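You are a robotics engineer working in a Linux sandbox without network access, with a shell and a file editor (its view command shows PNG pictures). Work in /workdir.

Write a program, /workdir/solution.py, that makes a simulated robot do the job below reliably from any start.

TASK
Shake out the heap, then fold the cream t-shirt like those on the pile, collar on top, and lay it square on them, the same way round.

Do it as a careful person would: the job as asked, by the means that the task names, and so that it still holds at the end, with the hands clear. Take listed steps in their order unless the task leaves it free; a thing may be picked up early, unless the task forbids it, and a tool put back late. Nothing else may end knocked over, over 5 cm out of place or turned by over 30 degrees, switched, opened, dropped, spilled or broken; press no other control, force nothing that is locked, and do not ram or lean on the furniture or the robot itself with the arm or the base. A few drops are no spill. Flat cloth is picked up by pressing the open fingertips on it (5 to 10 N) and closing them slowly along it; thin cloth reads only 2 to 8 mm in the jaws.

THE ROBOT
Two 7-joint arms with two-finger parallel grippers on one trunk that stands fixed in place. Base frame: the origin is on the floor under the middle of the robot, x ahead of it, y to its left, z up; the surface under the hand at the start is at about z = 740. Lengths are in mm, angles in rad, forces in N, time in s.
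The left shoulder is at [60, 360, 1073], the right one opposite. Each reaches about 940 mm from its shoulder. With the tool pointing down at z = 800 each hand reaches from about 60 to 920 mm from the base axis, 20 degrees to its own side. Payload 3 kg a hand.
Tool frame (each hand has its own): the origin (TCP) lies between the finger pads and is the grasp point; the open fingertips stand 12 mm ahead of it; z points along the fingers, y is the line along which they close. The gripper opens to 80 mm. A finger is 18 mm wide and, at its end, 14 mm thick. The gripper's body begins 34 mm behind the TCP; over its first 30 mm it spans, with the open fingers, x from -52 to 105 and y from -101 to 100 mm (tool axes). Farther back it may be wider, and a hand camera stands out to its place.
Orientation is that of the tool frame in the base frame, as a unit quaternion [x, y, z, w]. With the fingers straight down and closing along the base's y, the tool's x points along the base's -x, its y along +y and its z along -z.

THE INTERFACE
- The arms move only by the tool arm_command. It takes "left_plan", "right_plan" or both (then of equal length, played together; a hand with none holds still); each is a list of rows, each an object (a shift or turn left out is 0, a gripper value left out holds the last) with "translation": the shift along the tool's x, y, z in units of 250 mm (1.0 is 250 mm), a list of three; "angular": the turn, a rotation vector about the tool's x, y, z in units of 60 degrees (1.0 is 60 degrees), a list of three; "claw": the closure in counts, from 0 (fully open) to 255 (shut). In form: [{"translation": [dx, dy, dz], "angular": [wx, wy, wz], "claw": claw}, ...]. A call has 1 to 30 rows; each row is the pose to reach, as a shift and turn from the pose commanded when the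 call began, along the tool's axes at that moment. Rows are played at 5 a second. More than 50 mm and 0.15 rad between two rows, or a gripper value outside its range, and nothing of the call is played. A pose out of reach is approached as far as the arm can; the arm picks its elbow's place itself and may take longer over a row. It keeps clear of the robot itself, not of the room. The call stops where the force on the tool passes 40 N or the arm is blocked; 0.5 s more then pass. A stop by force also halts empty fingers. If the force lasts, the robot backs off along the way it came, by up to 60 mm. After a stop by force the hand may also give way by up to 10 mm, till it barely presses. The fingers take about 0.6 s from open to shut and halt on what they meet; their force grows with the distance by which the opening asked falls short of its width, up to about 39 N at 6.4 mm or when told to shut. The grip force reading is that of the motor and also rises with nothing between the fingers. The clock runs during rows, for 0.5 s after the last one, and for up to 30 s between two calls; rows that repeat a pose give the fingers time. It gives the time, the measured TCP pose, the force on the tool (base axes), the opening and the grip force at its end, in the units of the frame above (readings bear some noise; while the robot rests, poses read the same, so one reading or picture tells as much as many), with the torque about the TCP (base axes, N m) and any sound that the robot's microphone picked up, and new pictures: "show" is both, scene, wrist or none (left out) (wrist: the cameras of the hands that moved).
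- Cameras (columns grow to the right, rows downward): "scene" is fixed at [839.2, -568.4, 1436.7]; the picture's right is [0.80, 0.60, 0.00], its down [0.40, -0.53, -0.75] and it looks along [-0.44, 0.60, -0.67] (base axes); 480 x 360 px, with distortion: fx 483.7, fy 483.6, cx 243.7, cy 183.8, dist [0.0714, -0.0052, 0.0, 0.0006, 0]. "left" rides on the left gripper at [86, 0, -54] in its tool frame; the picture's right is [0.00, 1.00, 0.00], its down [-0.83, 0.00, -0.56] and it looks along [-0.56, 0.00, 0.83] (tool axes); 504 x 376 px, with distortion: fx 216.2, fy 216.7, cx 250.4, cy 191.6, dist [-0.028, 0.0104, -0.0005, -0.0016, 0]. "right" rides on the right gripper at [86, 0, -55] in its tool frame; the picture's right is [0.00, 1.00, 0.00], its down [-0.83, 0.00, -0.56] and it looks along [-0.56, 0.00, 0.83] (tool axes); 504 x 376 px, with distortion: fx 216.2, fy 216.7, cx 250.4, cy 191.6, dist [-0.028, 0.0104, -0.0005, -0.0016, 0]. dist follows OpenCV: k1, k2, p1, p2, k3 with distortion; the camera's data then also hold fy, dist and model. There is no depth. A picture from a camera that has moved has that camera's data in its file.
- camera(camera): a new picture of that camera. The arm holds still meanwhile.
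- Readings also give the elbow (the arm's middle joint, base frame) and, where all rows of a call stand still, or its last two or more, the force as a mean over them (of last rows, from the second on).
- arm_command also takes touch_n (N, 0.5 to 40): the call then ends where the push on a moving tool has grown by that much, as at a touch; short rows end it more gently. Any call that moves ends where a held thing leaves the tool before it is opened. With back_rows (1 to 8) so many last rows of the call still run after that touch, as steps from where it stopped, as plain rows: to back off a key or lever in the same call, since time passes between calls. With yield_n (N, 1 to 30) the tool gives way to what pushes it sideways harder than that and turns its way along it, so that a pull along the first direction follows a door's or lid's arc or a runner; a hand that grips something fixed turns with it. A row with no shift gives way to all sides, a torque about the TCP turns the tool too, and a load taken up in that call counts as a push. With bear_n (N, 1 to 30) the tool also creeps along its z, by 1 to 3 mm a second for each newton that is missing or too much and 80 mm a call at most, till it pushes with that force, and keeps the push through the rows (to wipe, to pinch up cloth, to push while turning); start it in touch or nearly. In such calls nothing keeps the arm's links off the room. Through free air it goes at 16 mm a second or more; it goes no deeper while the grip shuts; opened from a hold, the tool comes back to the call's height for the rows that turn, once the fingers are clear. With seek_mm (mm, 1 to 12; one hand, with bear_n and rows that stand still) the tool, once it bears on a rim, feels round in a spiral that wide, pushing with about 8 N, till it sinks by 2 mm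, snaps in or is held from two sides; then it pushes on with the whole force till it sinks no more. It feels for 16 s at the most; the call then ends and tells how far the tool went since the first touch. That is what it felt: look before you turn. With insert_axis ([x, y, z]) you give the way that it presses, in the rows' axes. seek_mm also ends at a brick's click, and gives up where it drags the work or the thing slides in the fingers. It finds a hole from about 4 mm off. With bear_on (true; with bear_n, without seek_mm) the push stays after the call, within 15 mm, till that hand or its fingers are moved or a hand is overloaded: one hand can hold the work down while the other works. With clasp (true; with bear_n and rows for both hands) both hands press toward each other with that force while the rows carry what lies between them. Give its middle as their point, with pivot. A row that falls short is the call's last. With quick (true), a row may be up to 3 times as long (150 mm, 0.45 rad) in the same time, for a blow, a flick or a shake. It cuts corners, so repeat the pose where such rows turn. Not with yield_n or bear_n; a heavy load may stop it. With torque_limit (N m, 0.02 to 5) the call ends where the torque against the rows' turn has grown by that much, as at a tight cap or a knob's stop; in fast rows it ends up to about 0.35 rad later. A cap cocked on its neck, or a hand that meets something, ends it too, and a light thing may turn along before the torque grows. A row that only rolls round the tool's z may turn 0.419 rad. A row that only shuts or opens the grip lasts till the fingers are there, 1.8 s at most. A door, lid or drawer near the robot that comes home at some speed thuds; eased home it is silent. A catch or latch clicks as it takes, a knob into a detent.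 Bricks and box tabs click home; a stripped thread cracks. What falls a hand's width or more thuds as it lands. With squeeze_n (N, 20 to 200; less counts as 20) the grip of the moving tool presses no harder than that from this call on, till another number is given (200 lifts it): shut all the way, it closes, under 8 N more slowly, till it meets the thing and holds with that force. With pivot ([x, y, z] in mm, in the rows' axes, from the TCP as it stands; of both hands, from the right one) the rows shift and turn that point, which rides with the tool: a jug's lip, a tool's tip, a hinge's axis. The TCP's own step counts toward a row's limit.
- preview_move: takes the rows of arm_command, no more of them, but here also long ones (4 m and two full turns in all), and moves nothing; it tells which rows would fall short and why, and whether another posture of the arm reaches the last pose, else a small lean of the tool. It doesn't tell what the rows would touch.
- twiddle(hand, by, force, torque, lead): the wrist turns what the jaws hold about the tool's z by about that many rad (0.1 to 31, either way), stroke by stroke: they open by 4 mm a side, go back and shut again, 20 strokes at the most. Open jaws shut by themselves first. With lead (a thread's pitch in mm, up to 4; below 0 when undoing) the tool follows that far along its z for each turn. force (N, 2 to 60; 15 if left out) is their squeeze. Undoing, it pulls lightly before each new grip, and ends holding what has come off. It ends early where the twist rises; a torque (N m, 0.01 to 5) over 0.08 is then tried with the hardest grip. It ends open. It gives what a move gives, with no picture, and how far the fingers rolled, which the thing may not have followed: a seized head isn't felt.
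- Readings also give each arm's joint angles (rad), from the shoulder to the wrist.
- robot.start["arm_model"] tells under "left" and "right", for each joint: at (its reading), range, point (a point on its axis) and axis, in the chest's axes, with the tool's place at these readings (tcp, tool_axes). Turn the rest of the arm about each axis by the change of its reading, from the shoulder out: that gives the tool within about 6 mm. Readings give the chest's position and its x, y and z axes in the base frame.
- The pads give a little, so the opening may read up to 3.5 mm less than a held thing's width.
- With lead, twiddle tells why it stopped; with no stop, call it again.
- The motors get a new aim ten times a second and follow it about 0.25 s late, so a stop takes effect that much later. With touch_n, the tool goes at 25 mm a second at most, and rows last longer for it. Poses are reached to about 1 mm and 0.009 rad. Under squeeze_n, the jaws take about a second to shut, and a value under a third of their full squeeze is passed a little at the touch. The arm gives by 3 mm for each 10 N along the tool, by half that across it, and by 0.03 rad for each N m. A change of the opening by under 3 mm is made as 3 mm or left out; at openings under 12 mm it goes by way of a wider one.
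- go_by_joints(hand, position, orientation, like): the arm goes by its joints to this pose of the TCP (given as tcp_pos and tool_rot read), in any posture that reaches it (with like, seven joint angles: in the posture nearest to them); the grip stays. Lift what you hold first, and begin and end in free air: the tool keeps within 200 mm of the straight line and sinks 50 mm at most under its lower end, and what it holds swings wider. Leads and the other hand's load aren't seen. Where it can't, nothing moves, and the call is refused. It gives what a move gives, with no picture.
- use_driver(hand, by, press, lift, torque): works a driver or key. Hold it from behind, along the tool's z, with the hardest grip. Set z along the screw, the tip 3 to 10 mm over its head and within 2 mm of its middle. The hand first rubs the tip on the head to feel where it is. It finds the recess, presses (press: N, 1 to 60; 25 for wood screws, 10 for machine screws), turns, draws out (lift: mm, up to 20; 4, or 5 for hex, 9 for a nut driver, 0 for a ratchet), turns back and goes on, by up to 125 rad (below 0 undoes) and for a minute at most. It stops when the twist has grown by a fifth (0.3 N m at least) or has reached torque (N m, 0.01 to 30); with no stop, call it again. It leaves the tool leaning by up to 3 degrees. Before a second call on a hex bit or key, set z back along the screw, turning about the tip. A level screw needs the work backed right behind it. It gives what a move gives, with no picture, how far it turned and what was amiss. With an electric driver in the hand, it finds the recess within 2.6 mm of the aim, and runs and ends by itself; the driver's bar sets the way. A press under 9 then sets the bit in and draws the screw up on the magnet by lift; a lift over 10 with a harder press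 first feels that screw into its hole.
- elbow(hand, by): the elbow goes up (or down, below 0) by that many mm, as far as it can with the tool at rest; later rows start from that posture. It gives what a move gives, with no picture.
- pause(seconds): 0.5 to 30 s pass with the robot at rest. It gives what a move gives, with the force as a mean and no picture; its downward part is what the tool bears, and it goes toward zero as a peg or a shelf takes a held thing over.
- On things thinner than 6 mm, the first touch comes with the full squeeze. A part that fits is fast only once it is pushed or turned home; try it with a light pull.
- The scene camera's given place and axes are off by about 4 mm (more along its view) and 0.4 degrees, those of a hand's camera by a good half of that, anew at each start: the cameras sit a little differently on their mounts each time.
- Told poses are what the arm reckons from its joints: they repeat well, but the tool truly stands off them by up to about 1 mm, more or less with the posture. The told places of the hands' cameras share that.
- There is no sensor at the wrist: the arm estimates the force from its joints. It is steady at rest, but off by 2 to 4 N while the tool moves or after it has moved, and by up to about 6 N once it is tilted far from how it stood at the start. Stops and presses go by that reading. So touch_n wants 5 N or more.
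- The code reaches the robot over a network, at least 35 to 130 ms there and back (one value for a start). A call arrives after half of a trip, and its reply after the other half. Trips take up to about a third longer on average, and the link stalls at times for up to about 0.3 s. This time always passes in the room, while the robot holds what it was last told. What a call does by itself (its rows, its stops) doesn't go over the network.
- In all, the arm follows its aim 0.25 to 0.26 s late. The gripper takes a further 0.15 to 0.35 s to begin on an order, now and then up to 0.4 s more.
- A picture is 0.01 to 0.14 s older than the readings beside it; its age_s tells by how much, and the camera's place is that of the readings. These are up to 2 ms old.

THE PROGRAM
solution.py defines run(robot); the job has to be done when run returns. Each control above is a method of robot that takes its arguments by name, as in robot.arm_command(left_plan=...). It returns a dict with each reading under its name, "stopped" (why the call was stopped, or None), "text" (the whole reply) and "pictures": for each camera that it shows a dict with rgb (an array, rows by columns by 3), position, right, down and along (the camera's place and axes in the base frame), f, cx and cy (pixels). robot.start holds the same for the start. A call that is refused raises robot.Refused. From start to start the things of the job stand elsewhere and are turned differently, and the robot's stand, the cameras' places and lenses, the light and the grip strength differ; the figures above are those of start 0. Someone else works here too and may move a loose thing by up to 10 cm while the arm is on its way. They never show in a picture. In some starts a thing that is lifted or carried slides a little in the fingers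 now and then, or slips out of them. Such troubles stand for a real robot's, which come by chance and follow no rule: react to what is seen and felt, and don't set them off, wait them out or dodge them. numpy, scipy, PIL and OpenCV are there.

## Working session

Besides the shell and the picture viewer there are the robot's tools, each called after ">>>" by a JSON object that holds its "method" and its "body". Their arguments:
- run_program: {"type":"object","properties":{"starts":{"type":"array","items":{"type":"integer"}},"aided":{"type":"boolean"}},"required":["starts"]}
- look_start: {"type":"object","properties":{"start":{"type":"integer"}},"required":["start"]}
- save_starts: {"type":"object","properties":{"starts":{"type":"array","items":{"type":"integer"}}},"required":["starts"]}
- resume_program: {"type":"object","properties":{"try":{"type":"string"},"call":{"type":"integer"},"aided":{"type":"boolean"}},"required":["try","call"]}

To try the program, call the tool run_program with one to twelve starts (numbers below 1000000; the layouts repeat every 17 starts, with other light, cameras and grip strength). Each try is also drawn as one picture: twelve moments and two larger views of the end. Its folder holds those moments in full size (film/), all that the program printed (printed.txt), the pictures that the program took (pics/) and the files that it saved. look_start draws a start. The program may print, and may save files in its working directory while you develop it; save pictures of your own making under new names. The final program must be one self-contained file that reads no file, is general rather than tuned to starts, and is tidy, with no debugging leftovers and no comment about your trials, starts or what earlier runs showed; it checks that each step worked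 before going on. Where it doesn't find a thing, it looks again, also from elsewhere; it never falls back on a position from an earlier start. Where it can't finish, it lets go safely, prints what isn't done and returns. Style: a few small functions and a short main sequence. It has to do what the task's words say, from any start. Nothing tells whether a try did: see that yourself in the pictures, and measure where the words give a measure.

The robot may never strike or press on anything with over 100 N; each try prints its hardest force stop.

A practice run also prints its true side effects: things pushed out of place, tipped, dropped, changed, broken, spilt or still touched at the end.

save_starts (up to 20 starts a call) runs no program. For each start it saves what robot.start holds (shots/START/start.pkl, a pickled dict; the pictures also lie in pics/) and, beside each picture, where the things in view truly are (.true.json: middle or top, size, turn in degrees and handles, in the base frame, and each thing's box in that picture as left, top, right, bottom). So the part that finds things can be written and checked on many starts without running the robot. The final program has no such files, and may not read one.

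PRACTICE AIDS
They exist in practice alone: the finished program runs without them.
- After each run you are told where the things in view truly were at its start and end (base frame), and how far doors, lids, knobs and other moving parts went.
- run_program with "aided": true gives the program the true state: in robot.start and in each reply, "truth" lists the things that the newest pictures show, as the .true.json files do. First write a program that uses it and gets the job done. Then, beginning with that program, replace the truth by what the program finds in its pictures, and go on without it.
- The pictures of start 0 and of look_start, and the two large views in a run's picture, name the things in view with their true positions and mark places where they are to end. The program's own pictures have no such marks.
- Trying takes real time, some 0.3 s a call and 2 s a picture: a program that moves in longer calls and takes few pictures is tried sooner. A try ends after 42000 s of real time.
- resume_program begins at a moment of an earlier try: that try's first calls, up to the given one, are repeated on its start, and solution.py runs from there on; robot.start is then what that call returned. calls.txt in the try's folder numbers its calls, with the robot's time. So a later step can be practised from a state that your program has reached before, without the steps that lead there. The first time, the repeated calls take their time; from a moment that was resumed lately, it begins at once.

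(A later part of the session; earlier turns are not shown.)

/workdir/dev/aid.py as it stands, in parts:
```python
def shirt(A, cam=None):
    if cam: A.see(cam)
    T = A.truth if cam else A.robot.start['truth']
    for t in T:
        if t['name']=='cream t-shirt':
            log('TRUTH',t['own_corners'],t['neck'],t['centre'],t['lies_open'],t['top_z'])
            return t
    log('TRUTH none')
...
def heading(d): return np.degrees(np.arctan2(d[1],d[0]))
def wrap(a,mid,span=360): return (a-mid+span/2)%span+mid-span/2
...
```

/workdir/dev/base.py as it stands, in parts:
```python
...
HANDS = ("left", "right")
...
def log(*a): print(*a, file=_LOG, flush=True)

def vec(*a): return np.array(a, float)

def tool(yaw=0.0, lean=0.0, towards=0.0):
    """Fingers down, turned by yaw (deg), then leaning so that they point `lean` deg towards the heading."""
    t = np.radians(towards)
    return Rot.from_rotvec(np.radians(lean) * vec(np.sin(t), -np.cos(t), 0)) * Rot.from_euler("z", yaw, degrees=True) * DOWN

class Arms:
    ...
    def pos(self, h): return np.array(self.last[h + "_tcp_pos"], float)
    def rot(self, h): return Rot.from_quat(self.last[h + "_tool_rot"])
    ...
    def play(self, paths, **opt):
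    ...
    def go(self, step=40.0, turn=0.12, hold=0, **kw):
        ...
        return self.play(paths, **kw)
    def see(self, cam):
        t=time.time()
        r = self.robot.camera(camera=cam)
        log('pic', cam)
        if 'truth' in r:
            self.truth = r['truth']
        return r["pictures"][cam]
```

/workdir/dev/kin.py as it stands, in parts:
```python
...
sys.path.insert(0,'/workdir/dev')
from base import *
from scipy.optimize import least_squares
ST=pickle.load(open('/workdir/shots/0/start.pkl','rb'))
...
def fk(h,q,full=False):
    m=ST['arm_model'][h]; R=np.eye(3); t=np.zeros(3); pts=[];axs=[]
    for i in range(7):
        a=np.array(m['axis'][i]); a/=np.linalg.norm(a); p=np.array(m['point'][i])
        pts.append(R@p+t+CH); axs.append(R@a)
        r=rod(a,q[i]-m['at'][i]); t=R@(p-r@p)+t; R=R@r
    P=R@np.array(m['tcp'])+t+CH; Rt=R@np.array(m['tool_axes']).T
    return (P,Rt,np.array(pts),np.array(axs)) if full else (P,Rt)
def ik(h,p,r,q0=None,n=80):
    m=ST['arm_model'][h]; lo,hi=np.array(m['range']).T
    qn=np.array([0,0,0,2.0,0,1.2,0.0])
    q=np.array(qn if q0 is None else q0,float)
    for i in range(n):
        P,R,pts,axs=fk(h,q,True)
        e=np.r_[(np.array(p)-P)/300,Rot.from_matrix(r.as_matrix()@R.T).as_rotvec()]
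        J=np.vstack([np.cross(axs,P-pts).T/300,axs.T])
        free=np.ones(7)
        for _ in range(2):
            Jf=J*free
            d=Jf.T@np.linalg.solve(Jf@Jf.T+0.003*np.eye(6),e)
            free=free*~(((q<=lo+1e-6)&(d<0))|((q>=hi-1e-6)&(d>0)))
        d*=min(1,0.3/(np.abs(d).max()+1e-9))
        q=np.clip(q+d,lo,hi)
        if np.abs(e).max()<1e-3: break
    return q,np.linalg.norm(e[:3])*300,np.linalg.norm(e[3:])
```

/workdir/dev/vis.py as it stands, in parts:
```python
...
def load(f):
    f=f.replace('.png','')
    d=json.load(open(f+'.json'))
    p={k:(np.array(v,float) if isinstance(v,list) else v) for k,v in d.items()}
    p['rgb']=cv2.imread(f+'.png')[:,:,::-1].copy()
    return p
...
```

```bash
cd /workdir; python3 -c "
import pickle
for s in (1,18,35,52,69,86,16,33,50,67,84,101):
    st=pickle.load(open(f'shots/{s}/start.pkl','rb')); print(s,st['left_tcp_pos'],st['pictures']['scene']['position'],st['pictures']['left']['f'],st['pictures']['scene']['f'])
"
cat > dev/mock.py <<'E'
"""Kinematic stand-in for the robot: checks row limits, reach, joint limits and clearances."""
import pickle,json,numpy as np,sys
sys.path.insert(0,'/workdir/dev')
from scipy.spatial.transform import Rotation as Rot
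import kin
def segd(a,b,c,d):
    s=np.linspace(0,1,9)[:,None]
    return np.linalg.norm((a+(b-a)*s)[:,None]-(c+(d-c)*s)[None],axis=-1).min()
def track(h,q,p,R,n=25):
    m=kin.ST['arm_model'][h]; lo,hi=np.array(m['range']).T
    for i in range(n):
        P,Rr,pts,axs=kin.fk(h,q,True)
        e=np.r_[(p-P)/300,Rot.from_matrix(R@Rr.T).as_rotvec()]
        J=np.vstack([np.cross(axs,P-pts).T/300,axs.T]); free=np.ones(7)
        for _ in range(2):
            Jf=J*free; Jp=Jf.T@np.linalg.inv(Jf@Jf.T+0.001*np.eye(6)); d=Jp@e
            if i<2:
                g=np.zeros(7); g[2]=-q[2]*0.1; g+=-0.5*(np.clip(q-(hi-.4),0,None)-np.clip(lo+.4-q,0,None))
                d+=(np.eye(7)-Jp@Jf)@g*free
            free=free*~(((q<=lo+1e-6)&(d<0))|((q>=hi-1e-6)&(d>0)))
        d*=min(1,0.2/(np.abs(d).max()+1e-9)); q=np.clip(q+d,lo,hi)
        if i>2 and np.abs(e).max()<1e-3: break
    return q
BODY=np.array([[x,y,z] for x in(-52,105) for y in(-101,100) for z in(-34,-64)])
def capsules(h,q):
    P,R,pts,_=kin.fk(h,q,True); z=R[:,2]
    return [(pts[1],pts[3],65),(pts[3],pts[4],60),(pts[4],P-210*z,60),(P-260*z,P-110*z,52),(P-65*z+75*R[:,1],P-65*z-75*R[:,1],35),(P-60*z,P-60*z+90*R[:,0],25),(P,P-40*z,15)]
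class Mock:
    class Refused(Exception): pass
    mock=True
    def __init__(s,n,verbose=True):
        s.start=pickle.load(open(f'/workdir/shots/{n}/start.pkl','rb')); s.n=n
        s.start['truth']=json.load(open(f'/workdir/shots/{n}/pics/000_right.true.json'))['things']
        s.q={h:np.array(s.start[h+'_joint angles']) for h in('left','right')}; s.t=0; s.w={'left':80,'right':80}; s.calls=0; s.notes=[]; s.label=''
    def reply(s,stopped=None):
        r={'clock':s.t,'stopped':stopped,'text':'','pictures':{}}
        for h in s.q:
            P,R=kin.fk(h,s.q[h]); r.update({h+'_tcp_pos':P,h+'_tool_rot':Rot.from_matrix(R).as_quat(),h+'_width':s.w[h],h+'_finger_force':20,h+'_contact_force':[0,0,0],h+'_joint angles':s.q[h]})
        return r
    def camera(s,camera):
        s.calls+=1; r=s.reply(); r['pictures']={camera:None}; return r
    def pause(s,seconds): s.t+=seconds; return s.reply()
    def arm_command(s,left_plan=None,right_plan=None,quick=False,**o):
        s.calls+=1
        plans={h:p for h,p in(('left',left_plan),('right',right_plan)) if p}
        assert len({len(p) for p in plans.values()})==1
        base={h:kin.fk(h,s.q[h]) for h in plans}; prev={h:(np.zeros(3),Rot.identity()) for h in plans}; bad={}
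        def note(k,v,txt):
            if k not in bad or v>bad[k][0]: bad[k]=(v,txt)
        for i in range(len(next(iter(plans.values())))):
            for h,p in plans.items():
                d=np.array(p[i].get('translation',[0,0,0]))*250; a=Rot.from_rotvec(np.array(p[i].get('angular',[0,0,0]))*np.pi/3); k=3 if quick else 1
                assert np.linalg.norm(d-prev[h][0])<=50*k and (prev[h][1].inv()*a).magnitude()<=0.15*k,('step',s.calls,i,np.linalg.norm(d-prev[h][0]),(prev[h][1].inv()*a).magnitude())
                prev[h]=(d,a); P=base[h][0]+base[h][1]@d; R=base[h][1]@a.as_matrix()
                q0=s.q[h]; s.q[h]=q=track(h,q0,P,R); Pp,Rr,pts,_=kin.fk(h,q,True)
                if 'claw' in p[i]: s.w[h]=max(4,80*(1-p[i]['claw']/255))
                e=np.linalg.norm(P-Pp); ea=Rot.from_matrix(R@Rr.T).magnitude()
                if e>3 or ea>.02: note('short'+h,e,f'{h} SHORT {e:.0f}mm {ea:.2f} at {P.round()} q={q.round(2)}')
                r=np.linalg.norm(pts[4]-pts[0])
                if r>708: note('str'+h,r,f'{h} stretched {r:.0f} at {P.round()}')
                lo,hi=np.array(kin.ST['arm_model'][h]['range']).T; mg=np.minimum(q-lo,hi-q); mg[3]=hi[3]-q[3]
                if mg.min()<0.12: note('lim'+h,-mg.min(),f'{h} joint{mg.argmin()+1} margin {mg.min():.2f} at {P.round()}')
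                z=(P+BODY@R.T)[:,2].min()
                if z<748: note('low'+h,-z,f'{h} body z {z:.0f} at {P.round()}')
            gap=min(segd(a,b,c,d)-r1-r2 for a,b,r1 in capsules('left',s.q['left']) for c,d,r2 in capsules('right',s.q['right']))
            if gap<45: note('gap',-gap,f'arms gap {gap:.0f} at L{kin.fk("left",s.q["left"])[0].round()} R{kin.fk("right",s.q["right"])[0].round()}')
            s.t+=0.2
        s.t+=0.6
        for v,txt in bad.values(): s.notes.append(f'  start {s.n} call {s.calls} t={s.t:.0f} {s.label}: {txt}')
        return s.reply()
if __name__=='__main__':
    import runpy,os
    os.makedirs('/tmp/mock',exist_ok=True); f=os.path.abspath(sys.argv[1]); os.chdir('/tmp/mock')
    for n in map(int,sys.argv[2:]):
        m=Mock(n); runpy.run_path(f)['run'](m); print(f'start {n}: {m.t:.0f}s {m.calls} calls'); 
        if m.notes: print('\n'.join(m.notes))
E
python3 - <<'E'
s=open('/workdir/dev/base.py').read()
i=s.index('    def go('); j=s.index('    def see(')
s=s[:i]+'''    def go(self, step=47.0, turn=0.14, hold=0, soft=False, **kw):
        goals = {h: kw.pop(h) for h in HANDS if h in kw}
        goals = {h: (g if isinstance(g, list) else [g]) for h, g in goals.items()}
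        ways = {h: [(self.pos(h), self.rot(h), self.claw[h])] for h in goals}
        marks = [0.0]
        for k in range(max(len(g) for g in goals.values())):
            cost = 1e-3
            for h, g in goals.items():
                p0, r0, c0 = ways[h][-1]
                p, r, c = (tuple(g[min(k, len(g) - 1)]) + (None, None))[:3]
                ways[h].append((p0 if p is None else np.array(p, float), r0 if r is None else r, c0 if c is None else c))
                cost = max(cost, np.linalg.norm(ways[h][-1][0] - p0) / step, (r0.inv() * ways[h][-1][1]).magnitude() / turn)
            marks.append(marks[-1] + cost)
        n = int(np.ceil(marks[-1]))
        w = np.r_[0.35, 0.7, np.ones(max(n - 2, 0)), 0.65, 0.3] if soft else np.ones(n)
        at = np.minimum(np.cumsum(w) / w.sum() * marks[-1], marks[-1])
        at = np.r_[at, [marks[-1]] * hold]
        paths = {}
        for h, way in ways.items():
            P = np.array([np.r_[p, c] for p, _, c in way])
            P = np.stack([np.interp(at, marks, P[:, i]) for i in range(4)], 1)
            R = Slerp(marks, Rot.concatenate([r for _, r, _ in way]))(at)
            paths[h] = [(p[:3], r, round(p[3])) for p, r in zip(P, R)]
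        return self.play(paths, **kw)
'''+s[j:]
open('/workdir/dev/base.py','w').write(s)
E
cat > dev/e4.py <<'E'
SIDE={'left':1,'right':-1}
def U(d): d=np.array(d,float)[:2]; return d/np.linalg.norm(d)
def P3(p,z): return vec(p[0],p[1],z)
def tag(A,t): log('==',t); A.robot.label=t
def truth(A,cam,guess):
    if getattr(A.robot,'mock',False) is True: return [np.array(g,float) for g in guess]
    t=shirt(A,cam)
    return [np.array(c) for c in t['own_corners']+[t['neck']]]
def pinch2(A,spots,width=50,z=758,n=3,force=7):
    claw=int(255*(1-width/80))
    A.go(**{h:[(P3(p,830),tool(yaw),claw),(P3(p,z+12),None)] for h,(p,yaw) in spots.items()})
    cl=[claw]*4+[int(c) for c in np.linspace(claw,255,n+1)[1:]]
    A.play({h:[(P3(p,z)+vec(.4*(i%2),0,0),tool(yaw),c) for i,c in enumerate(cl)] for h,(p,yaw) in spots.items()},bear_n=force)
def release(A,hands,width=30):
    A.go(**{h:(None,None,int(255*(1-width/80))) for h in hands})
def look(A,ys,xc,guess=None,z=1110):
    A.go(**{h:[(A.pos(h)+vec(0,0,70),None),([xc,y,z],tool(-90*SIDE[h],12,90*SIDE[h]),0)] for h,y in ys.items()})
    for h in ys: c=truth(A,h,guess or [])
    A.see('scene') if not getattr(A.robot,'mock',False) is True else 0
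    return c
def shake(A,hands,d,n=2):
    A.play({h:[(A.pos(h)+k*np.array(d),A.rot(h),255) for k in [.5,.5,-.5,-.5]*n+[0,0]] for h in hands},quick=True)
def arc(p,q,hgt,z1,n=6):
    return [P3(p[:2]+(q[:2]-p[:2])*(1-np.cos(a))/2,756+(z1-756)*a/np.pi+hgt*np.sin(a)) for a in np.linspace(0,np.pi,n+1)[1:]]
def run(robot):
    A = Arms(robot)
    n,s,vg,vl,vs=VAR[robot.start['pictures']['scene']['f']]
    log('VARIANT',n,s,vg,vl,vs)
    home,away=('left','right') if s>0 else ('right','left')
    x0=235; yh=-200 if s>0 else 190
    t = shirt(A)
    pile=[t for t in robot.start['truth'] if 'folded' in t['name'] and t['centre'][2]>760][0]
    c3, nk = np.array(t['own_corners'][3]), np.array(t['neck'])
    d=U(nk-c3); yaw=heading(d)+8; g=c3[:2]+d*10
    H=vec(470,s*60,1520)
    def sidepose(tip,dist,off,lean): return (tip+vec(off,-s*dist,0),tool(90*s,lean,90*s))
    tag(A,'heap')
    A.go(**{home:[(P3(g,850),tool(yaw),80),(P3(g,770),None)],away:([400,-s*330,1100],tool(90*s,50,90*s))})
    A.go(**{home:(P3(g,756),None)})
    A.go(**{home:(None,None,255)})
    RH=tool(-90*s,55,-40*s)
    A.go(**{home:[(P3(g,950),None),(H,RH)],away:sidepose(H-vec(0,0,490),300,-110,75)},soft=True)
    shake(A,[home],(0,0,-110))
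    tag(A,'air')
    G=[H-vec(0,0,490)]*5
    c=truth(A,away,G)
    A.go(**{away:sidepose(c[1]+vec(0,0,22),150,40,90)})
    c=truth(A,away,G)
    tip=c[1]+vec(0,0,20)
    A.go(**{away:[sidepose(tip,70,0,100),sidepose(tip,-8,0,100)]},soft=True)
    c=truth(A,away,G)
    A.go(**{away:(None,None,255)})
    tag(A,'diag')
    ym=yh+s*240; xh=x0+370
    def hold(x,z,y0,y1,lean=15,dx=0,dz=0,tw=0): return {away:([x,y0,z],tool(90*s+tw*s,lean,90*s)),home:([x+dx,y1,z+dz],tool(-90*s-tw*s,lean,-90*s))}
    def seq(*hs): return {h:[k[h] for k in hs] for h in HANDS}
    A.go(**seq(hold(xh-50,1100,ym-s*190,ym+s*190,50,dz=150),hold(xh,1090,ym-s*230,ym+s*230,20)),soft=True)
    A.go(**hold(xh,1090,ym-s*262,ym+s*262,20),step=10,touch_n=5)
    c=truth(A,'scene',G)
    w=abs(A.pos('left')[1]-A.pos('right')[1])/2-5
    A.go(**seq(hold(x0+430,1050,ym-s*w,ym+s*w),hold(x0+70,775,ym-s*w,ym+s*w,10)),soft=True)
    release(A,[home],40)
    c=look(A,{home:yh+s*330},x0+230,[[0,0,0],[x0+70,yh,0],[x0+350,yh+s*130,0],[0,0,0],[x0+260,yh+s*360,0]])
    tag(A,'sleeve')
    d=U(U(c[4]-c[2])+U(c[1]-c[2])*0.9); yaw=wrap(heading(d),-90*s,180)
    pinch2(A,{home:(c[2][:2]+d*20,yaw)})
    tag(A,'flat')
    xc=x0+275; k=-s
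    xs=x0+520 if k<0 else x0+40
    A.go(**seq({home:(A.pos(home)+vec(-40,s*60,200),None),away:(A.pos(away)+vec(40,0,170),None)},hold(x0+250,1290,yh+s*15,yh+s*255,25,dz=50)),soft=True)
    A.go(**hold(x0+250,1290,yh,yh+s*290,25,dz=70),step=10,touch_n=5)
    shake(A,HANDS,(70,0,0))
    c=truth(A,'scene',G)
    D=np.linalg.norm(A.pos('left')-A.pos('right'))-6; w=np.sqrt(D*D-80*80); log('span',D)
    y0=yh+s*10
    A.go(**seq(hold(xc-k*290,1200,y0,y0+s*w,25,dz=80),hold(xc+k*125,800,y0,y0+s*w,12,dx=k*30,dz=70,tw=k*-20),hold(xc+k*160,764,y0,y0+s*w,8,dx=k*80,tw=k*-20)),soft=True,step=42)
    release(A,HANDS)
    ys={away:yh+s*40,home:yh+s*380}
    c=look(A,ys,xc,[[xc-k*172,yh,0],[xc+k*172,yh,0],[xc+k*260,yh+s*275,0],[xc-k*260,yh+s*275,0],[xc,yh+s*400,0]])
    m=(c[0]+c[1])[:2]/2; T=U(c[4][:2]-m); Lc=np.linalg.norm(c[4][:2]-m)
    if np.linalg.norm(c[0]-c[1])<280 or Lc<330: log('not flat'); return
    mid=(m+c[4][:2])/2
    for hem,slv in ((0,3),(1,2)):
        tag(A,'side')
        u=vec(-T[1],T[0]); u*=np.sign(u@(c[hem][:2]-m))
        half=102
        if vg=='tip':
            d0=U(T-u); d1=U(-u-0.0*T)
            p0=c[hem][:2]+d0*17; p1=c[slv][:2]+d1*17
            y0=wrap(heading(d0),90*s,180); y1=wrap(heading(d1),0,180)
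        else:
            p0=c[hem][:2]+T*22-u*10; p1=m+T*(Lc-70)+u*175
            y0=y1=wrap(heading(u),0,180)
            if vg=='tipscoop': p1=c[slv][:2]-u*12-T*5; y1=wrap(heading(T),-90*s,180); y0=wrap(heading(T),90*s,180); p0=c[hem][:2]+T*22-u*8
        pinch2(A,{away:(p0,y0),home:(p1,y1)},width=44)
        ways={}
        for h,p in ((away,p0),(home,p1)):
            r=(p-mid)@u-half
            ways[h]=[(q,None) for q in arc(p,p-2*r*u,0.8*r,768)]
        A.go(**ways,step=35,soft=True)
        release(A,HANDS,25)
        gc=[g.copy() for g in c]
        for i in (hem,slv): gc[i][:2]-=2*((gc[i][:2]-mid)@u-half)*u
        c=look(A,ys,xc,gc,z=1060)
    tag(A,'hem')
    spine=c[4][:2]-T*222
    u=vec(T[1],-T[0]); u*=np.sign(u[0])
    p=m+T*12; r=(spine-p)@T-3
    if vl=='one':
        A.go(**{away:[(A.pos(away)+vec(-100,-s*130,0),None)]})
        spots={home:(p,wrap(heading(T),0,180))}
        if s<0: pass
    else:
        spots={'left':(p-u*78+T*4,wrap(heading(T),0,180)),'right':(p+u*78+T*4,wrap(heading(T),180,180))}
        A.go(left=(P3(spots['left'][0]+vec(0,120),950),tool(0)),right=(P3(spots['right'][0]-vec(0,120),950),tool(170)))
    pinch2(A,spots,width=50,z=760)
    A.go(**{h:[(q,None) for q in arc(p,p+2*(r-(0 if vl=='one' else 4))*T,0.8*r,782,8)] for h,(p,y) in spots.items()},step=40,soft=True)
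    release(A,list(spots),25)
    tag(A,'spine')
    if vl=='two': A.go(**{h:(A.pos(h)+vec(0,SIDE[h]*60,120),None) for h in HANDS})
    A.go(left=([400,420,1150],tool(-45),0),right=[(A.pos('right')+vec(0,0,70),None),(P3(spine+T*110+vec(0,-90),1050),tool(90,12,-90),0)])
    c=truth(A,'right',c)
    spine=c[4][:2]-T*222
    if vs=='perp': yaw=wrap(heading(T),90-90*s,180); p=spine+T*14; wd=64
    else: yaw=wrap(heading(u),90,180); p=spine+T*18; wd=60
    pinch2(A,{'right':(p,yaw)},width=wd,z=765,force=8)
    pc=np.array(pile['centre'][:2]); a=pile['yaw']+90; E=vec(np.cos(np.radians(a)),np.sin(np.radians(a)))
    # hem flap faces T once lifted; it must face -E
    turn=wrap(heading(-E)-heading(T),0)
    if vs=='par' and s<0: pass
    A.go(right=[(P3(p+T*60,900),None),(P3(p+T*190,1010),None),(P3(p+T*200,1070),None)],soft=True)
    A.go(right=[(P3(pc+E*150,1070),tool(yaw+turn))],left=(P3(pc+vec(-20,430),1000),tool(-90,50,-90)),soft=True,hold=2)
    c=truth(A,'left',c)
    A.go(right=[(P3(pc+E*145,1015),None),(P3(pc+E*60,950),None),(P3(pc-E*60,860),None),(P3(pc-E*112,812),None)],soft=True,step=35)
    c=truth(A,'left',c)
    release(A,['right'],45)
    A.go(right=[(A.pos('right')+vec(0,0,80),None),(P3(pc+vec(0,-70),1060),tool(90,12,-90),0)])
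    c=truth(A,'right',c); c=truth(A,'left',c)
E
python3 - <<'E'
import pickle
V=[(1,1,'tip','one','perp'),(18,-1,'tip','one','par'),(35,1,'scoop','one','par'),(52,-1,'scoop','one','perp'),(69,1,'tipscoop','two','perp'),(86,-1,'tipscoop','two','par'),
(16,-1,'tip','two','perp'),(33,1,'tip','two','par'),(50,-1,'scoop','two','par'),(67,1,'scoop','two','perp'),(84,-1,'tipscoop','one','perp'),(101,1,'tipscoop','one','par')]
D={pickle.load(open(f'/workdir/shots/{v[0]}/start.pkl','rb'))['pictures']['scene']['f']:v for v in V}
assert len(D)==12
open('/workdir/dev/var.py','w').write('VAR='+repr(D)+'\n')
E
cat dev/base.py dev/aid.py dev/var.py dev/e4.py > solution.py; time python3 dev/mock.py solution.py 1 18 69 86
```

```text
1 [406.0, 60.8, 1057.2] [ 124.8 -597.6 1343.4] 216.2 483.7
18 [507.6, 99.6, 1020.9] [ 786.8  150.  1502.6] 216.2 483.7
35 [662.5, 171.8, 1088.6] [ 439.   581.4 1392.2] 216.2 483.7
52 [641.7, 123.6, 1099.2] [ 113.8 -685.2 1318.7] 216.2 483.7
69 [539.7, 127.6, 1012.5] [ 343.4 -786.7 1317.4] 216.2 483.7
86 [533.9, 110.4, 1092.1] [ 731.5 -481.1 1552.6] 216.2 483.7
16 [606.3, 175.0, 1104.9] [ 771.6 -528.4 1508.2] 216.2 483.7
33 [499.4, 123.7, 1045.7] [ 821.5  -70.3 1540.6] 216.2 479.7
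50 [628.5, 217.8, 1039.7] [ 391.6  571.3 1417.3] 216.2 483.7
67 [642.0, 176.8, 1058.3] [ 358.   580.4 1354. ] 216.2 483.7
84 [671.3, 119.1, 1024.5] [ 423.5  527.1 1360.9] 216.2 483.7
101 [601.9, 111.9, 1099.7] [ 251.1 -630.7 1443.6] 216.2 483.7Traceback (most recent call last):
  File "<stdin>", line 5, in <module>
AssertionError
cat: dev/var.py: No such file or directory
Traceback (most recent call last):
  File "/workdir/dev/mock.py", line 75, in <module>
    m=Mock(n); runpy.run_path(f)['run'](m); print(f'start {n}: {m.t:.0f}s {m.calls} calls');
               ~~~~~~~~~~~~~~~~~~~~~~~~^^^
  File "/workdir/solution.py", line 128, in run
    n,s,vg,vl,vs=VAR[robot.start['pictures']['scene']['f']]
                 ^^^
NameError: name 'VAR' is not defined

real	0m0.707s
user	0m0.552s
sys	0m0.137s
```

```bash
cd /workdir; cat > dev/mkvar.py <<'E'
import pickle,json
def mkvar(V):
    D={tuple(pickle.load(open(f'/workdir/shots/{v[0]}/start.pkl','rb'))['left_tcp_pos']):v for v in V}
    assert len(D)==len(V)
    open('/workdir/dev/var.py','w').write('VAR='+repr(D)+'\n')
E
python3 - <<'E'
import sys,json; sys.path.insert(0,'/workdir/dev')
from mkvar import *
V=[(1,1,'tip','one','perp'),(18,-1,'tip','one','par'),(35,1,'scoop','one','par'),(52,-1,'scoop','one','perp'),(69,1,'tipscoop','two','perp'),(86,-1,'tipscoop','two','par'),
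(16,-1,'tip','two','perp'),(33,1,'tip','two','par'),(50,-1,'scoop','two','par'),(67,1,'scoop','two','perp'),(84,-1,'tipscoop','one','perp'),(101,1,'tipscoop','one','par')]
mkvar(V)
for v in V:
    T=json.load(open(f'/workdir/shots/{v[0]}/pics/000_right.true.json'))['things']; print(v[0],[(t['name'][:8],t['centre'],t.get('yaw'),t.get('own_corners',[0]*4)[3]) for t in T if 'shirt' in t['name'] or 'green' in t['name']])
E
sed -i "s/VAR\[robot.start\['pictures'\]\['scene'\]\['f'\]\]/VAR[tuple(robot.start['left_tcp_pos'])]/" dev/e4.py
cat dev/base.py dev/aid.py dev/var.py dev/e4.py > solution.py; time python3 dev/mock.py solution.py 1 18 69 86
```

```text
1 [('cream t-', [592.0, -62.0, 773.0], None, [651.0, -167.0, 751.0]), ('folded c', [477.0, -438.0, 771.0], -108.0, 0), ('folded c', [487.0, -437.0, 750.0], -111.0, 0), ('small gr', [424.0, 357.0, 800.0], -90.0, 0)]
18 [('cream t-', [592.0, -62.0, 773.0], None, [651.0, -167.0, 751.0]), ('folded c', [477.0, -438.0, 771.0], -108.0, 0), ('small gr', [424.0, 357.0, 800.0], -90.0, 0), ('folded c', [487.0, -437.0, 750.0], -111.0, 0)]
35 [('cream t-', [592.0, -62.0, 773.0], None, [651.0, -167.0, 751.0]), ('folded c', [477.0, -438.0, 771.0], -108.0, 0), ('folded c', [487.0, -437.0, 750.0], -111.0, 0)]
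52 [('cream t-', [592.0, -62.0, 773.0], None, [651.0, -167.0, 751.0]), ('folded c', [477.0, -438.0, 771.0], -108.0, 0), ('folded c', [487.0, -437.0, 750.0], -111.0, 0), ('small gr', [424.0, 357.0, 800.0], -90.0, 0)]
69 [('cream t-', [592.0, -62.0, 773.0], None, [651.0, -167.0, 751.0]), ('folded c', [477.0, -438.0, 771.0], -108.0, 0), ('folded c', [487.0, -437.0, 750.0], -111.0, 0), ('small gr', [424.0, 357.0, 800.0], -90.0, 0)]
86 [('cream t-', [592.0, -62.0, 773.0], None, [651.0, -166.0, 751.0]), ('folded c', [478.0, -438.0, 771.0], -108.0, 0), ('folded c', [487.0, -437.0, 750.0], -111.0, 0), ('small gr', [424.0, 357.0, 800.0], -90.0, 0)]
16 [('cream t-', [524.0, -61.0, 773.0], None, [531.0, -181.0, 751.0]), ('folded c', [498.0, -436.0, 771.0], -104.0, 0), ('folded c', [508.0, -438.0, 750.0], -107.0, 0), ('small gr', [424.0, 357.0, 800.0], -90.0, 0)]
33 [('cream t-', [524.0, -61.0, 773.0], None, [531.0, -181.0, 751.0]), ('folded c', [498.0, -436.0, 771.0], -104.0, 0), ('folded c', [508.0, -437.0, 750.0], -107.0, 0), ('small gr', [424.0, 357.0, 800.0], -90.0, 0)]
50 [('cream t-', [524.0, -61.0, 773.0], None, [531.0, -181.0, 751.0]), ('folded c', [498.0, -436.0, 771.0], -104.0, 0), ('folded c', [508.0, -437.0, 750.0], -107.0, 0)]
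67 [('cream t-', [524.0, -61.0, 773.0], None, [531.0, -181.0, 751.0]), ('folded c', [498.0, -436.0, 771.0], -104.0, 0), ('folded c', [508.0, -438.0, 750.0], -107.0, 0)]
84 [('cream t-', [524.0, -61.0, 773.0], None, [531.0, -181.0, 751.0]), ('folded c', [498.0, -436.0, 771.0], -104.0, 0), ('folded c', [508.0, -438.0, 750.0], -107.0, 0)]
101 [('cream t-', [524.0, -61.0, 773.0], None, [531.0, -181.0, 751.0]), ('folded c', [498.0, -436.0, 771.0], -104.0, 0), ('folded c', [508.0, -437.0, 750.0], -107.0, 0), ('small gr', [424.0, 357.0, 800.0], -90.0, 0)]Traceback (most recent call last):
  File "/workdir/dev/mock.py", line 75, in <module>
    m=Mock(n); runpy.run_path(f)['run'](m); print(f'start {n}: {m.t:.0f}s {m.calls} calls');
               ~~~~~~~~~~~~~~~~~~~~~~~~^^^
  File "/workdir/solution.py", line 168, in run
    pinch2(A,{home:(c[2][:2]+d*20,yaw)})
    ~~~~~~^^^^^^^^^^^^^^^^^^^^^^^^^^^^^^
  File "/workdir/solution.py", line 115, in pinch2
    A.play({h:[(P3(p,z)+vec(.4*(i%2),0,0),tool(yaw),c) for i,c in enumerate(cl)] for h,(p,yaw) in spots.items()},bear_n=force)
    ~~~~~~^^^^^^^^^^^^^^^^^^^^^^^^^^^^^^^^^^^^^^^^^^^^^^^^^^^^^^^^^^^^^^^^^^^^^^^^^^^^^^^^^^^^^^^^^^^^^^^^^^^^^^^^^^^^^^^^^^^^
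  File "/workdir/solution.py", line 35, in play
    self.last = self.robot.arm_command(**plans, **opt)
                ~~~~~~~~~~~~~~~~~~~~~~^^^^^^^^^^^^^^^^
  File "/workdir/dev/mock.py", line 53, in arm_command
    assert np.linalg.norm(d-prev[h][0])<=50*k and (prev[h][1].inv()*a).magnitude()<=0.15*k,('step',s.calls,i,np.linalg.norm(d-prev[h][0]),(prev[h][1].inv()*a).magnitude())
           ^^^^^^^^^^^^^^^^^^^^^^^^^^^^^^^^^^^^^^^^^^^^^^^^^^^^^^^^^^^^^^^^^^^^^^^^^^^^^^^
AssertionError: ('step', 15, 0, np.float64(339.7337187328691), 1.2451114217701977)

real	0m1.772s
user	0m1.899s
sys	0m0.056s
```

```bash
cd /workdir; cat > dev/base.py <<'E'
import time
import numpy as np
import cv2
from scipy.spatial.transform import Rotation as Rot

HANDS = ("left", "right")
SIDE = {"left": 1, "right": -1}
DOWN = Rot.from_quat([0, 1, 0, 0])
_LOG = open("log.txt", "w")
def log(*a): print(*a, file=_LOG, flush=True)

def vec(*a): return np.array(a, float)
def heading(d): return np.degrees(np.arctan2(d[1],d[0]))
def wrap(a,mid,span=360): return (a-mid+span/2)%span+mid-span/2
def way(deg): return vec(np.cos(np.radians(deg)), np.sin(np.radians(deg)))

def tool(yaw=0.0, lean=0.0, towards=0.0):
    return np.r_[yaw, lean * way(towards)]

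def rotation(t):
    return Rot.from_rotvec([t[2], -t[1], 0], degrees=True) * Rot.from_euler("z", t[0], degrees=True) * DOWN

def mid_yaw(h, p):
    return heading(vec(p[0] - 60, p[1] - 360 * SIDE[h])) - 45 * SIDE[h]

class Arms:
    def __init__(self, robot):
        self.robot = robot
        self.last = robot.start
        self.claw = {h: (0 if robot.start[h + "_width"] > 70 else 255 if robot.start[h + "_width"] < 15 else int(255*(1-robot.start[h + "_width"]/80))) for h in HANDS}
    def pos(self, h): return np.array(self.last[h + "_tcp_pos"], float)
    def rot(self, h): return Rot.from_quat(self.last[h + "_tool_rot"])
    def att(self, h):
        z = self.rot(h).apply([0, 0, 1])
        t = tool(0, np.degrees(np.arccos(np.clip(-z[2], -1, 1))), heading(z))
        t[0] = wrap(-np.degrees((rotation(t).inv() * self.rot(h)).as_rotvec()[2]), mid_yaw(h, self.pos(h)))
        return t
    def rows(self, h, poses):
        p0, r0 = self.pos(h), self.rot(h)
        return [{"translation": (r0.inv().apply(p - p0) / 250).tolist(),
                 "angular": ((r0.inv() * rotation(r)).as_rotvec() / np.radians(60)).tolist(), "claw": int(c)} for p, r, c in poses]
    def play(self, paths, **opt):
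        n = len(next(iter(paths.values())))
        for i in range(0, n, 30):
            plans = {h + "_plan": self.rows(h, p[i:i + 30]) for h, p in paths.items()}
            t=time.time()
            self.last = self.robot.arm_command(**plans, **opt)
            for h, p in paths.items(): self.claw[h] = p[i:i + 30][-1][2]
            log(f"[{self.last['clock']:.1f} r{time.time()-t:.0f}]", *[f"{h[0]} {self.pos(h).round().astype(int).tolist()} w{self.last[h+'_width']} g{self.last[h+'_finger_force']} f{self.last[h+'_contact_force']}" for h in paths], (self.last["stopped"] or '')[:90], *[l for l in self.last["text"].split("\n") if "reach" in l or "short" in l or ":" not in l])
            if self.last["stopped"] or any(np.linalg.norm(self.pos(h)-p[i:i+30][-1][0])>25 for h,p in paths.items()): break
        return self.last
    def go(self, step=47.0, turn=0.135, hold=0, soft=False, **kw):
        goals = {h: kw.pop(h) for h in HANDS if h in kw}
        goals = {h: (g if isinstance(g, list) else [g]) for h, g in goals.items()}
        ways = {h: [np.r_[self.pos(h), self.att(h), self.claw[h]]] for h in goals}
        marks = [0.0]
        for k in range(max(len(g) for g in goals.values())):
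            cost = 1e-3
            for h, g in goals.items():
                a = ways[h][-1]; b = a.copy()
                p, r, c = (tuple(g[min(k, len(g) - 1)]) + (None, None))[:3]
                if p is not None: b[:3] = p
                if r is not None: b[3:6] = r
                if c is not None: b[6] = c
                ways[h].append(b)
                R = [rotation(t) for t in np.linspace(a[3:6], b[3:6], 9)]
                cost = max(cost, np.linalg.norm(b[:3] - a[:3]) / step, 8 * max((u.inv() * v).magnitude() for u, v in zip(R, R[1:])) / turn)
            marks.append(marks[-1] + cost)
        n = int(np.ceil(marks[-1]))
        w = np.r_[0.35, 0.7, np.ones(max(n - 2, 0)), 0.65, 0.3] if soft else np.ones(n)
        at = np.r_[np.cumsum(w) / w.sum() * marks[-1], [marks[-1]] * hold]
        paths = {}
        for h, way_ in ways.items():
            P = np.stack([np.interp(at, marks, col) for col in np.array(way_).T], 1)
            paths[h] = [(p[:3], p[3:6], round(p[6])) for p in P]
        return self.play(paths, **kw)
    def see(self, cam):
        r = self.robot.camera(camera=cam)
        log('pic', cam)
        if 'truth' in r:
            self.truth = r['truth']
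        return r["pictures"][cam]
E
cat > dev/aid.py <<'E'
def shirt(A, cam=None):
    if cam: A.see(cam)
    T = getattr(A,'truth',[]) if cam else A.robot.start['truth']
    for t in T:
        if t['name']=='cream t-shirt':
            log('TRUTH',*[np.array(c).astype(int).tolist() for c in t['own_corners']+[t['neck']]],t['lies_open'],t['top_z'])
            A.known=t
            return t
    log('TRUTH none')
    return A.known
E
python3 - <<'E'
s=open('/workdir/dev/e4.py').read()
s=s.replace("A.rot(h),255","A.att(h),255")
s=s.replace("yaw=wrap(heading(d),-90*s,180)\n    pinch2","yaw=wrap(heading(d),mid_yaw(home,c[2])-20*s,180)\n    pinch2")
open('/workdir/dev/e4.py','w').write(s)
s=open('/workdir/dev/mock.py').read()
s=s.replace("m=Mock(n); runpy.run_path(f)['run'](m); print(","m=Mock(n)\n        try: runpy.run_path(f)['run'](m)\n        except AssertionError as e: print('FAILED',m.label,e)\n        print(")
open('/workdir/dev/mock.py','w').write(s)
s=open('/workdir/dev/kin.py').read()
s=s.replace("from base import *\n","import os; _c=os.getcwd(); os.chdir('/tmp')\nfrom base import *\nos.chdir(_c)\n").replace("    m=ST['arm_model'][h]; lo,hi","    r=rotation(r); m=ST['arm_model'][h]; lo,hi")
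open('/workdir/dev/kin.py','w').write(s)
E
cat dev/base.py dev/aid.py dev/var.py dev/e4.py > solution.py; time python3 dev/mock.py solution.py 1 18 69 86
```

```text
FAILED sleeve ('step', 15, 0, np.float64(149.60855530916734), 1.0478434934324674)
start 1: 35s 15 calls
  start 1 call 1 t=4 heap: left joint7 margin 0.00 at [ 631. -138.  867.]
  start 1 call 1 t=4 heap: left stretched 709 at [ 652. -156.  770.]
  start 1 call 2 t=5 heap: left stretched 710 at [ 651. -157.  756.]
  start 1 call 2 t=5 heap: left joint7 margin 0.00 at [ 651. -157.  756.]
  start 1 call 3 t=5 heap: left stretched 709 at [ 651. -156.  756.]
  start 1 call 3 t=5 heap: left joint7 margin 0.00 at [ 651. -156.  756.]
  start 1 call 4 t=12 heap: left joint7 margin 0.00 at [ 651. -156.  851.]
  start 1 call 4 t=12 heap: left SHORT 183mm 1.02 at [ 576.  -67. 1186.] q=[ 2.1   1.38 -1.89  1.9   1.67  1.56  2.08]
  start 1 call 5 t=15 heap: left SHORT 54mm 0.33 at [ 505.   22. 1509.] q=[ 2.57  0.26 -2.08  1.29  2.86 -0.58  1.82]
  start 1 call 5 t=15 heap: left joint1 margin 0.00 at [ 505.   22. 1399.]
  start 1 call 9 t=23 diag: left SHORT 254mm 1.00 at [ 537.  156. 1322.] q=[ 2.86  0.23 -2.86  1.86  2.86 -0.58  2.06]
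  start 1 call 9 t=23 diag: left joint1 margin 0.00 at [ 507.   29. 1447.]
  start 1 call 10 t=25 diag: left SHORT 91mm 0.71 at [ 605.  302. 1090.] q=[ 2.3  -0.21 -2.24  1.93  2.86 -0.58  1.5 ]
  start 1 call 10 t=25 diag: left joint5 margin 0.00 at [ 590.  322. 1048.]
  start 1 call 11 t=29 diag: left SHORT 73mm 0.45 at [ 665.  335. 1050.] q=[ 2.43 -0.46 -2.27  1.8   2.86 -0.58  1.83]
  start 1 call 11 t=29 diag: left joint5 margin 0.00 at [ 595.  375. 1043.]
  start 1 call 11 t=29 diag: right joint4 margin 0.12 at [ 339. -255.  801.]
  start 1 call 12 t=29 diag: left joint7 margin 0.03 at [305. 335. 775.]
  start 1 call 13 t=32 diag: left joint5 margin 0.00 at [351. 276. 921.]
  start 1 call 13 t=32 diag: left SHORT 102mm 0.57 at [ 465.  130. 1110.] q=[ 2.09  0.13 -1.49  2.2   2.86 -0.58  2.08]
  start 1 call 14 t=35 sleeve: left SHORT 233mm 0.92 at [541. -10. 872.] q=[ 0.18  1.45  0.76  0.46  2.86 -0.58  2.08]
  start 1 call 14 t=35 sleeve: left joint5 margin 0.00 at [465. 144. 998.]
  start 1 call 14 t=35 sleeve: left stretched 719 at [560. -48. 841.]
start 18: 118s 44 calls
  start 18 call 11 t=25 diag: right joint4 margin 0.08 at [ 338. -307.  800.]
  start 18 call 12 t=26 diag: right joint4 margin 0.12 at [ 305. -307.  775.]
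  start 18 call 13 t=28 diag: right joint4 margin 0.00 at [ 305. -307.  822.]
  start 18 call 14 t=31 sleeve: right joint2 margin 0.11 at [567.  52. 770.]
  start 18 call 15 t=33 sleeve: right joint2 margin 0.11 at [567.  52. 758.]
  start 18 call 16 t=36 flat: left joint4 margin 0.01 at [331. 207. 886.]
  start 18 call 19 t=47 flat: right joint2 margin 0.01 at [ 286. -101. 1219.]
  start 18 call 20 t=47 flat: right joint2 margin 0.03 at [ 750. -101.  764.]
  start 18 call 21 t=50 flat: right joint2 margin 0.07 at [ 750. -101.  809.]
  start 18 call 27 t=66 side: right joint2 margin 0.00 at [753. -85. 770.]
  start 18 call 28 t=68 side: right joint2 margin 0.00 at [753. -85. 758.]
  start 18 call 29 t=72 side: right joint2 margin 0.01 at [749. -85. 769.]
  start 18 call 33 t=83 hem: arms gap 16 at L[ 410.  280. 1060.] R[510. 178. 818.]
  start 18 call 33 t=83 hem: right joint2 margin 0.05 at [510. 178. 772.]
  start 18 call 34 t=85 hem: right joint2 margin 0.05 at [510. 178. 760.]
  start 18 call 35 t=88 hem: right joint2 margin 0.08 at [510. 175. 773.]
  start 18 call 35 t=88 hem: arms gap 33 at L[ 410.  280. 1060.] R[510. 168. 799.]
FAILED sleeve ('step', 15, 0, np.float64(149.6085553091437), 1.047843493432416)
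start 69: 35s 15 calls
  start 69 call 1 t=4 heap: left joint7 margin 0.00 at [ 641. -134.  863.]
  start 69 call 1 t=4 heap: left stretched 709 at [ 650. -157.  770.]
  start 69 call 2 t=5 heap: left stretched 710 at [ 651. -157.  756.]
  start 69 call 2 t=5 heap: left joint7 margin 0.00 at [ 651. -157.  756.]
  start 69 call 3 t=5 heap: left stretched 710 at [ 651. -156.  756.]
  start 69 call 3 t=5 heap: left joint7 margin 0.00 at [ 651. -156.  756.]
  start 69 call 4 t=12 heap: left joint7 margin 0.00 at [ 651. -157.  851.]
  start 69 call 4 t=12 heap: left SHORT 176mm 0.82 at [ 591.  -85. 1138.] q=[ 2.03  1.38 -1.81  1.79  1.53  1.58  2.08]
  start 69 call 5 t=15 heap: left SHORT 54mm 0.33 at [ 505.   22. 1509.] q=[ 2.57  0.26 -2.08  1.29  2.86 -0.58  1.82]
  start 69 call 5 t=15 heap: left joint1 margin 0.00 at [ 505.   22. 1399.]
  start 69 call 9 t=23 diag: left SHORT 254mm 1.00 at [ 537.  156. 1322.] q=[ 2.86  0.23 -2.86  1.86  2.86 -0.58  2.06]
  start 69 call 9 t=23 diag: left joint1 margin 0.00 at [ 507.   29. 1447.]
  start 69 call 10 t=25 diag: left SHORT 91mm 0.71 at [ 605.  302. 1090.] q=[ 2.3  -0.21 -2.24  1.93  2.86 -0.58  1.5 ]
  start 69 call 10 t=25 diag: left joint5 margin 0.00 at [ 590.  322. 1048.]
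  start 69 call 11 t=29 diag: left SHORT 73mm 0.45 at [ 665.  335. 1050.] q=[ 2.43 -0.46 -2.27  1.8   2.86 -0.58  1.83]
  start 69 call 11 t=29 diag: left joint5 margin 0.00 at [ 595.  375. 1043.]
  start 69 call 11 t=29 diag: right joint4 margin 0.12 at [ 339. -255.  801.]
  start 69 call 12 t=29 diag: left joint7 margin 0.03 at [305. 335. 775.]
  start 69 call 13 t=32 diag: left joint5 margin 0.00 at [351. 276. 921.]
  start 69 call 13 t=32 diag: left SHORT 102mm 0.57 at [ 465.  130. 1110.] q=[ 2.09  0.13 -1.49  2.2   2.86 -0.58  2.08]
  start 69 call 14 t=35 sleeve: left SHORT 233mm 0.92 at [541. -10. 872.] q=[ 0.18  1.45  0.76  0.46  2.86 -0.58  2.08]
  start 69 call 14 t=35 sleeve: left joint5 margin 0.00 at [465. 144. 998.]
  start 69 call 14 t=35 sleeve: left stretched 719 at [560. -48. 841.]
start 86: 111s 45 calls
  start 86 call 11 t=25 diag: right joint4 margin 0.08 at [ 338. -307.  800.]
  start 86 call 12 t=26 diag: right joint4 margin 0.12 at [ 305. -307.  775.]
  start 86 call 13 t=28 diag: right joint4 margin 0.00 at [ 305. -307.  822.]
  start 86 call 14 t=31 sleeve: right joint2 margin 0.11 at [567.  52. 770.]
  start 86 call 15 t=33 sleeve: right joint2 margin 0.11 at [567.  52. 758.]
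  start 86 call 16 t=37 flat: left joint4 margin 0.01 at [331. 207. 886.]
  start 86 call 19 t=47 flat: right joint2 margin 0.01 at [ 286. -101. 1219.]
  start 86 call 20 t=48 flat: right joint2 margin 0.03 at [ 750. -101.  764.]
  start 86 call 21 t=50 flat: right joint2 margin 0.07 at [ 750. -101.  809.]
  start 86 call 27 t=63 side: right joint2 margin 0.01 at [758. -80. 770.]
  start 86 call 28 t=65 side: right joint2 margin 0.00 at [758. -80. 758.]
  start 86 call 29 t=69 side: right joint2 margin 0.00 at [754. -80. 769.]
  start 86 call 33 t=78 hem: right joint2 margin 0.00 at [588. 174. 772.]
  start 86 call 33 t=78 hem: arms gap -64 at L[432. 174. 772.] R[588. 174. 772.]
  start 86 call 34 t=80 hem: right joint2 margin 0.00 at [588. 174. 760.]
  start 86 call 34 t=80 hem: arms gap -64 at L[432. 174. 760.] R[588. 174. 760.]
  start 86 call 35 t=83 hem: right joint2 margin 0.01 at [588. 171. 773.]
  start 86 call 35 t=83 hem: arms gap -116 at L[432. -88. 872.] R[588. -88. 872.]
  start 86 call 36 t=84 hem: arms gap -98 at L[ 432. -144.  782.] R[ 588. -144.  782.]
  start 86 call 37 t=85 spine: arms gap -106 at L[ 432. -124.  822.] R[ 588. -164.  822.]
  start 86 call 38 t=89 spine: arms gap -29 at L[429. -44. 922.] R[ 588. -204.  908.]
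real	0m7.983s
user	0m8.062s
sys	0m0.067s
```

>>> {"method": "save_starts", "body": {"starts": [31,48,65,82,99]}}

```text
shots/31: start.pkl, pics/000_scene.true.json, pics/000_right.true.json, pics/000_left.true.json
shots/48: start.pkl, pics/000_scene.true.json, pics/000_right.true.json, pics/000_left.true.json
shots/65: start.pkl, pics/000_scene.true.json, pics/000_right.true.json, pics/000_left.true.json
shots/82: start.pkl, pics/000_scene.true.json, pics/000_right.true.json, pics/000_left.true.json
shots/99: start.pkl, pics/000_scene.true.json, pics/000_right.true.json, pics/000_left.true.json
```

```bash
cd /workdir; python3 - <<'E'
import sys; sys.path.insert(0,'/workdir/dev')
s=open('/workdir/dev/mock.py').read()
s=s.replace("g=np.zeros(7); g[2]=-q[2]*0.1; g+=","g=np.zeros(7); g[:3]=np.cross(axs[:3],pts[3]-pts[0])[:,2]/330*0.15; g+=")
open('/workdir/dev/mock.py','w').write(s)
s=open('/workdir/dev/e4.py').read()
s=s.replace("yh=-200 if s>0 else 190","yh=-150 if s>0 else 170")
s=s.replace("g=c3[:2]+d*10\n","g=c3[:2]+d*10\n    yaw=min(yaw,mid_yaw(home,g)+140)\n")
s=s.replace("x0+70,775","x0+100,775").replace("hold(x0+430,1050","hold(x0+460,1050").replace("[x0+70,yh,0],[x0+350,","[x0+100,yh,0],[x0+380,")
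open('/workdir/dev/e4.py','w').write(s)
from mkvar import *
V=[(14,1,'tip','one','perp'),(18,-1,'tip','one','par'),(31,1,'scoop','one','par'),(52,-1,'scoop','one','perp'),(48,1,'tipscoop','two','perp'),(86,-1,'tipscoop','two','par'),
(16,-1,'tip','two','perp'),(65,1,'tip','two','par'),(50,-1,'scoop','two','par'),(82,1,'scoop','two','perp'),(84,-1,'tipscoop','one','perp'),(99,1,'tipscoop','one','par')]
mkvar(V)
E
cat dev/base.py dev/aid.py dev/var.py dev/e4.py > solution.py; time python3 dev/mock.py solution.py 14 18 48 86
```

```text
FAILED side ('step', 23, 0, np.float64(92.51381808958854), 0.22187892157525932)
start 14: 55s 23 calls
  start 14 call 13 t=30 diag: left joint4 margin 0.00 at [335. 347. 820.]
  start 14 call 19 t=49 flat: left stretched 719 at [ 764.  141. 1289.]
  start 14 call 19 t=49 flat: left SHORT 40mm 0.04 at [ 798.  141. 1278.] q=[ 0.06  0.91  0.53  0.31 -0.02  1.8  -1.19]
  start 14 call 19 t=49 flat: right SHORT 283mm 0.71 at [ 350. -140.  764.] q=[ 0.59  1.73 -0.24  0.1   0.35  1.95 -1.39]
  start 14 call 19 t=49 flat: right stretched 717 at [ 798. -140. 1198.]
  start 14 call 19 t=49 flat: right joint2 margin 0.00 at [ 360. -140.  774.]
  start 14 call 19 t=49 flat: left joint4 margin 0.11 at [278. 141. 774.]
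  start 14 call 20 t=49 flat: left joint4 margin 0.11 at [270. 141. 764.]
  start 14 call 20 t=49 flat: right joint2 margin 0.00 at [583.  11. 706.]
  start 14 call 20 t=49 flat: right body z 672 at [583.  11. 706.]
  start 14 call 21 t=52 flat: left joint4 margin 0.05 at [282. 146. 848.]
  start 14 call 21 t=52 flat: right SHORT 132mm 0.29 at [ 510. -110. 1110.] q=[ 0.66  1.12 -1.86  0.1   1.58  2.44 -1.15]
  start 14 call 21 t=52 flat: right joint2 margin 0.03 at [583.  11. 751.]
  start 14 call 21 t=52 flat: right body z 717 at [583.  11. 751.]
  start 14 call 22 t=55 side: right SHORT 95mm 0.23 at [ 670. -138.  814.] q=[ 0.41  1.63 -1.59  0.1   1.59  1.74 -2.05]
  start 14 call 22 t=55 side: right joint2 margin 0.02 at [ 670. -138.  770.]
start 18: 118s 44 calls
  start 18 call 13 t=28 diag: right joint4 margin 0.00 at [ 335. -327.  820.]
  start 18 call 16 t=37 flat: left joint4 margin 0.11 at [353. 187. 852.]
  start 18 call 22 t=54 side: right joint4 margin 0.10 at [ 267. -105.  814.]
  start 18 call 33 t=83 hem: right joint7 margin 0.00 at [510. 131. 847.]
  start 18 call 33 t=83 hem: arms gap 16 at L[ 410.  260. 1060.] R[510. 158. 818.]
  start 18 call 34 t=85 hem: right joint7 margin 0.06 at [510. 158. 760.]
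  start 18 call 35 t=89 hem: right joint7 margin 0.11 at [510. 155. 773.]
  start 18 call 35 t=89 hem: arms gap 33 at L[ 410.  260. 1060.] R[510. 148. 799.]
  start 18 call 42 t=111 spine: right joint4 margin 0.06 at [ 370. -403.  812.]
  start 18 call 43 t=112 spine: right joint4 margin 0.06 at [ 370. -403.  812.]
  start 18 call 44 t=118 spine: right joint7 margin 0.03 at [ 370. -403.  858.]
FAILED side ('step', 23, 0, np.float64(87.88767887060648), 0.20995876079177564)
start 48: 55s 23 calls
  start 48 call 13 t=30 diag: left joint4 margin 0.00 at [335. 347. 820.]
  start 48 call 19 t=49 flat: left stretched 719 at [ 764.  141. 1289.]
  start 48 call 19 t=49 flat: left SHORT 40mm 0.04 at [ 798.  141. 1278.] q=[ 0.06  0.91  0.53  0.31 -0.02  1.8  -1.19]
  start 48 call 19 t=49 flat: right SHORT 283mm 0.71 at [ 350. -140.  764.] q=[ 0.59  1.73 -0.24  0.1   0.35  1.95 -1.39]
  start 48 call 19 t=49 flat: right stretched 717 at [ 798. -140. 1198.]
  start 48 call 19 t=49 flat: right joint2 margin 0.00 at [ 360. -140.  774.]
  start 48 call 19 t=49 flat: left joint4 margin 0.11 at [278. 141. 774.]
  start 48 call 20 t=50 flat: left joint4 margin 0.11 at [270. 141. 764.]
  start 48 call 20 t=50 flat: right joint2 margin 0.00 at [583.  11. 706.]
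  start 48 call 20 t=50 flat: right body z 672 at [583.  11. 706.]
  start 48 call 21 t=52 flat: left joint4 margin 0.05 at [282. 146. 848.]
  start 48 call 21 t=52 flat: right SHORT 132mm 0.29 at [ 510. -110. 1110.] q=[ 0.66  1.12 -1.86  0.1   1.58  2.44 -1.15]
  start 48 call 21 t=52 flat: right joint2 margin 0.03 at [583.  11. 751.]
  start 48 call 21 t=52 flat: right body z 717 at [583.  11. 751.]
  start 48 call 22 t=55 side: right SHORT 91mm 0.22 at [ 674. -128.  815.] q=[ 0.42  1.63 -1.59  0.1   1.59  1.73 -1.25]
  start 48 call 22 t=55 side: right joint2 margin 0.02 at [ 674. -128.  770.]
start 86: 111s 45 calls
  start 86 call 13 t=28 diag: right joint4 margin 0.00 at [ 335. -327.  820.]
  start 86 call 16 t=37 flat: left joint4 margin 0.11 at [353. 187. 852.]
  start 86 call 22 t=53 side: right joint4 margin 0.10 at [ 262. -100.  815.]
  start 86 call 33 t=78 hem: arms gap -64 at L[432. 154. 819.] R[588. 154. 819.]
  start 86 call 34 t=80 hem: arms gap -64 at L[432. 154. 760.] R[588. 154. 760.]
  start 86 call 35 t=83 hem: arms gap -64 at L[432. 151. 773.] R[588. 151. 773.]
  start 86 call 36 t=84 hem: arms gap -64 at L[ 432. -164.  782.] R[ 588. -164.  782.]
  start 86 call 37 t=85 spine: arms gap -30 at L[ 432. -144.  822.] R[ 588. -184.  822.]
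  start 86 call 43 t=104 spine: right joint4 margin 0.06 at [ 371. -403.  812.]
  start 86 call 44 t=105 spine: right joint4 margin 0.06 at [ 371. -403.  812.]
  start 86 call 45 t=111 spine: right joint4 margin 0.05 at [ 371. -403.  858.]
real	0m8.355s
user	0m8.369s
sys	0m0.056s
```

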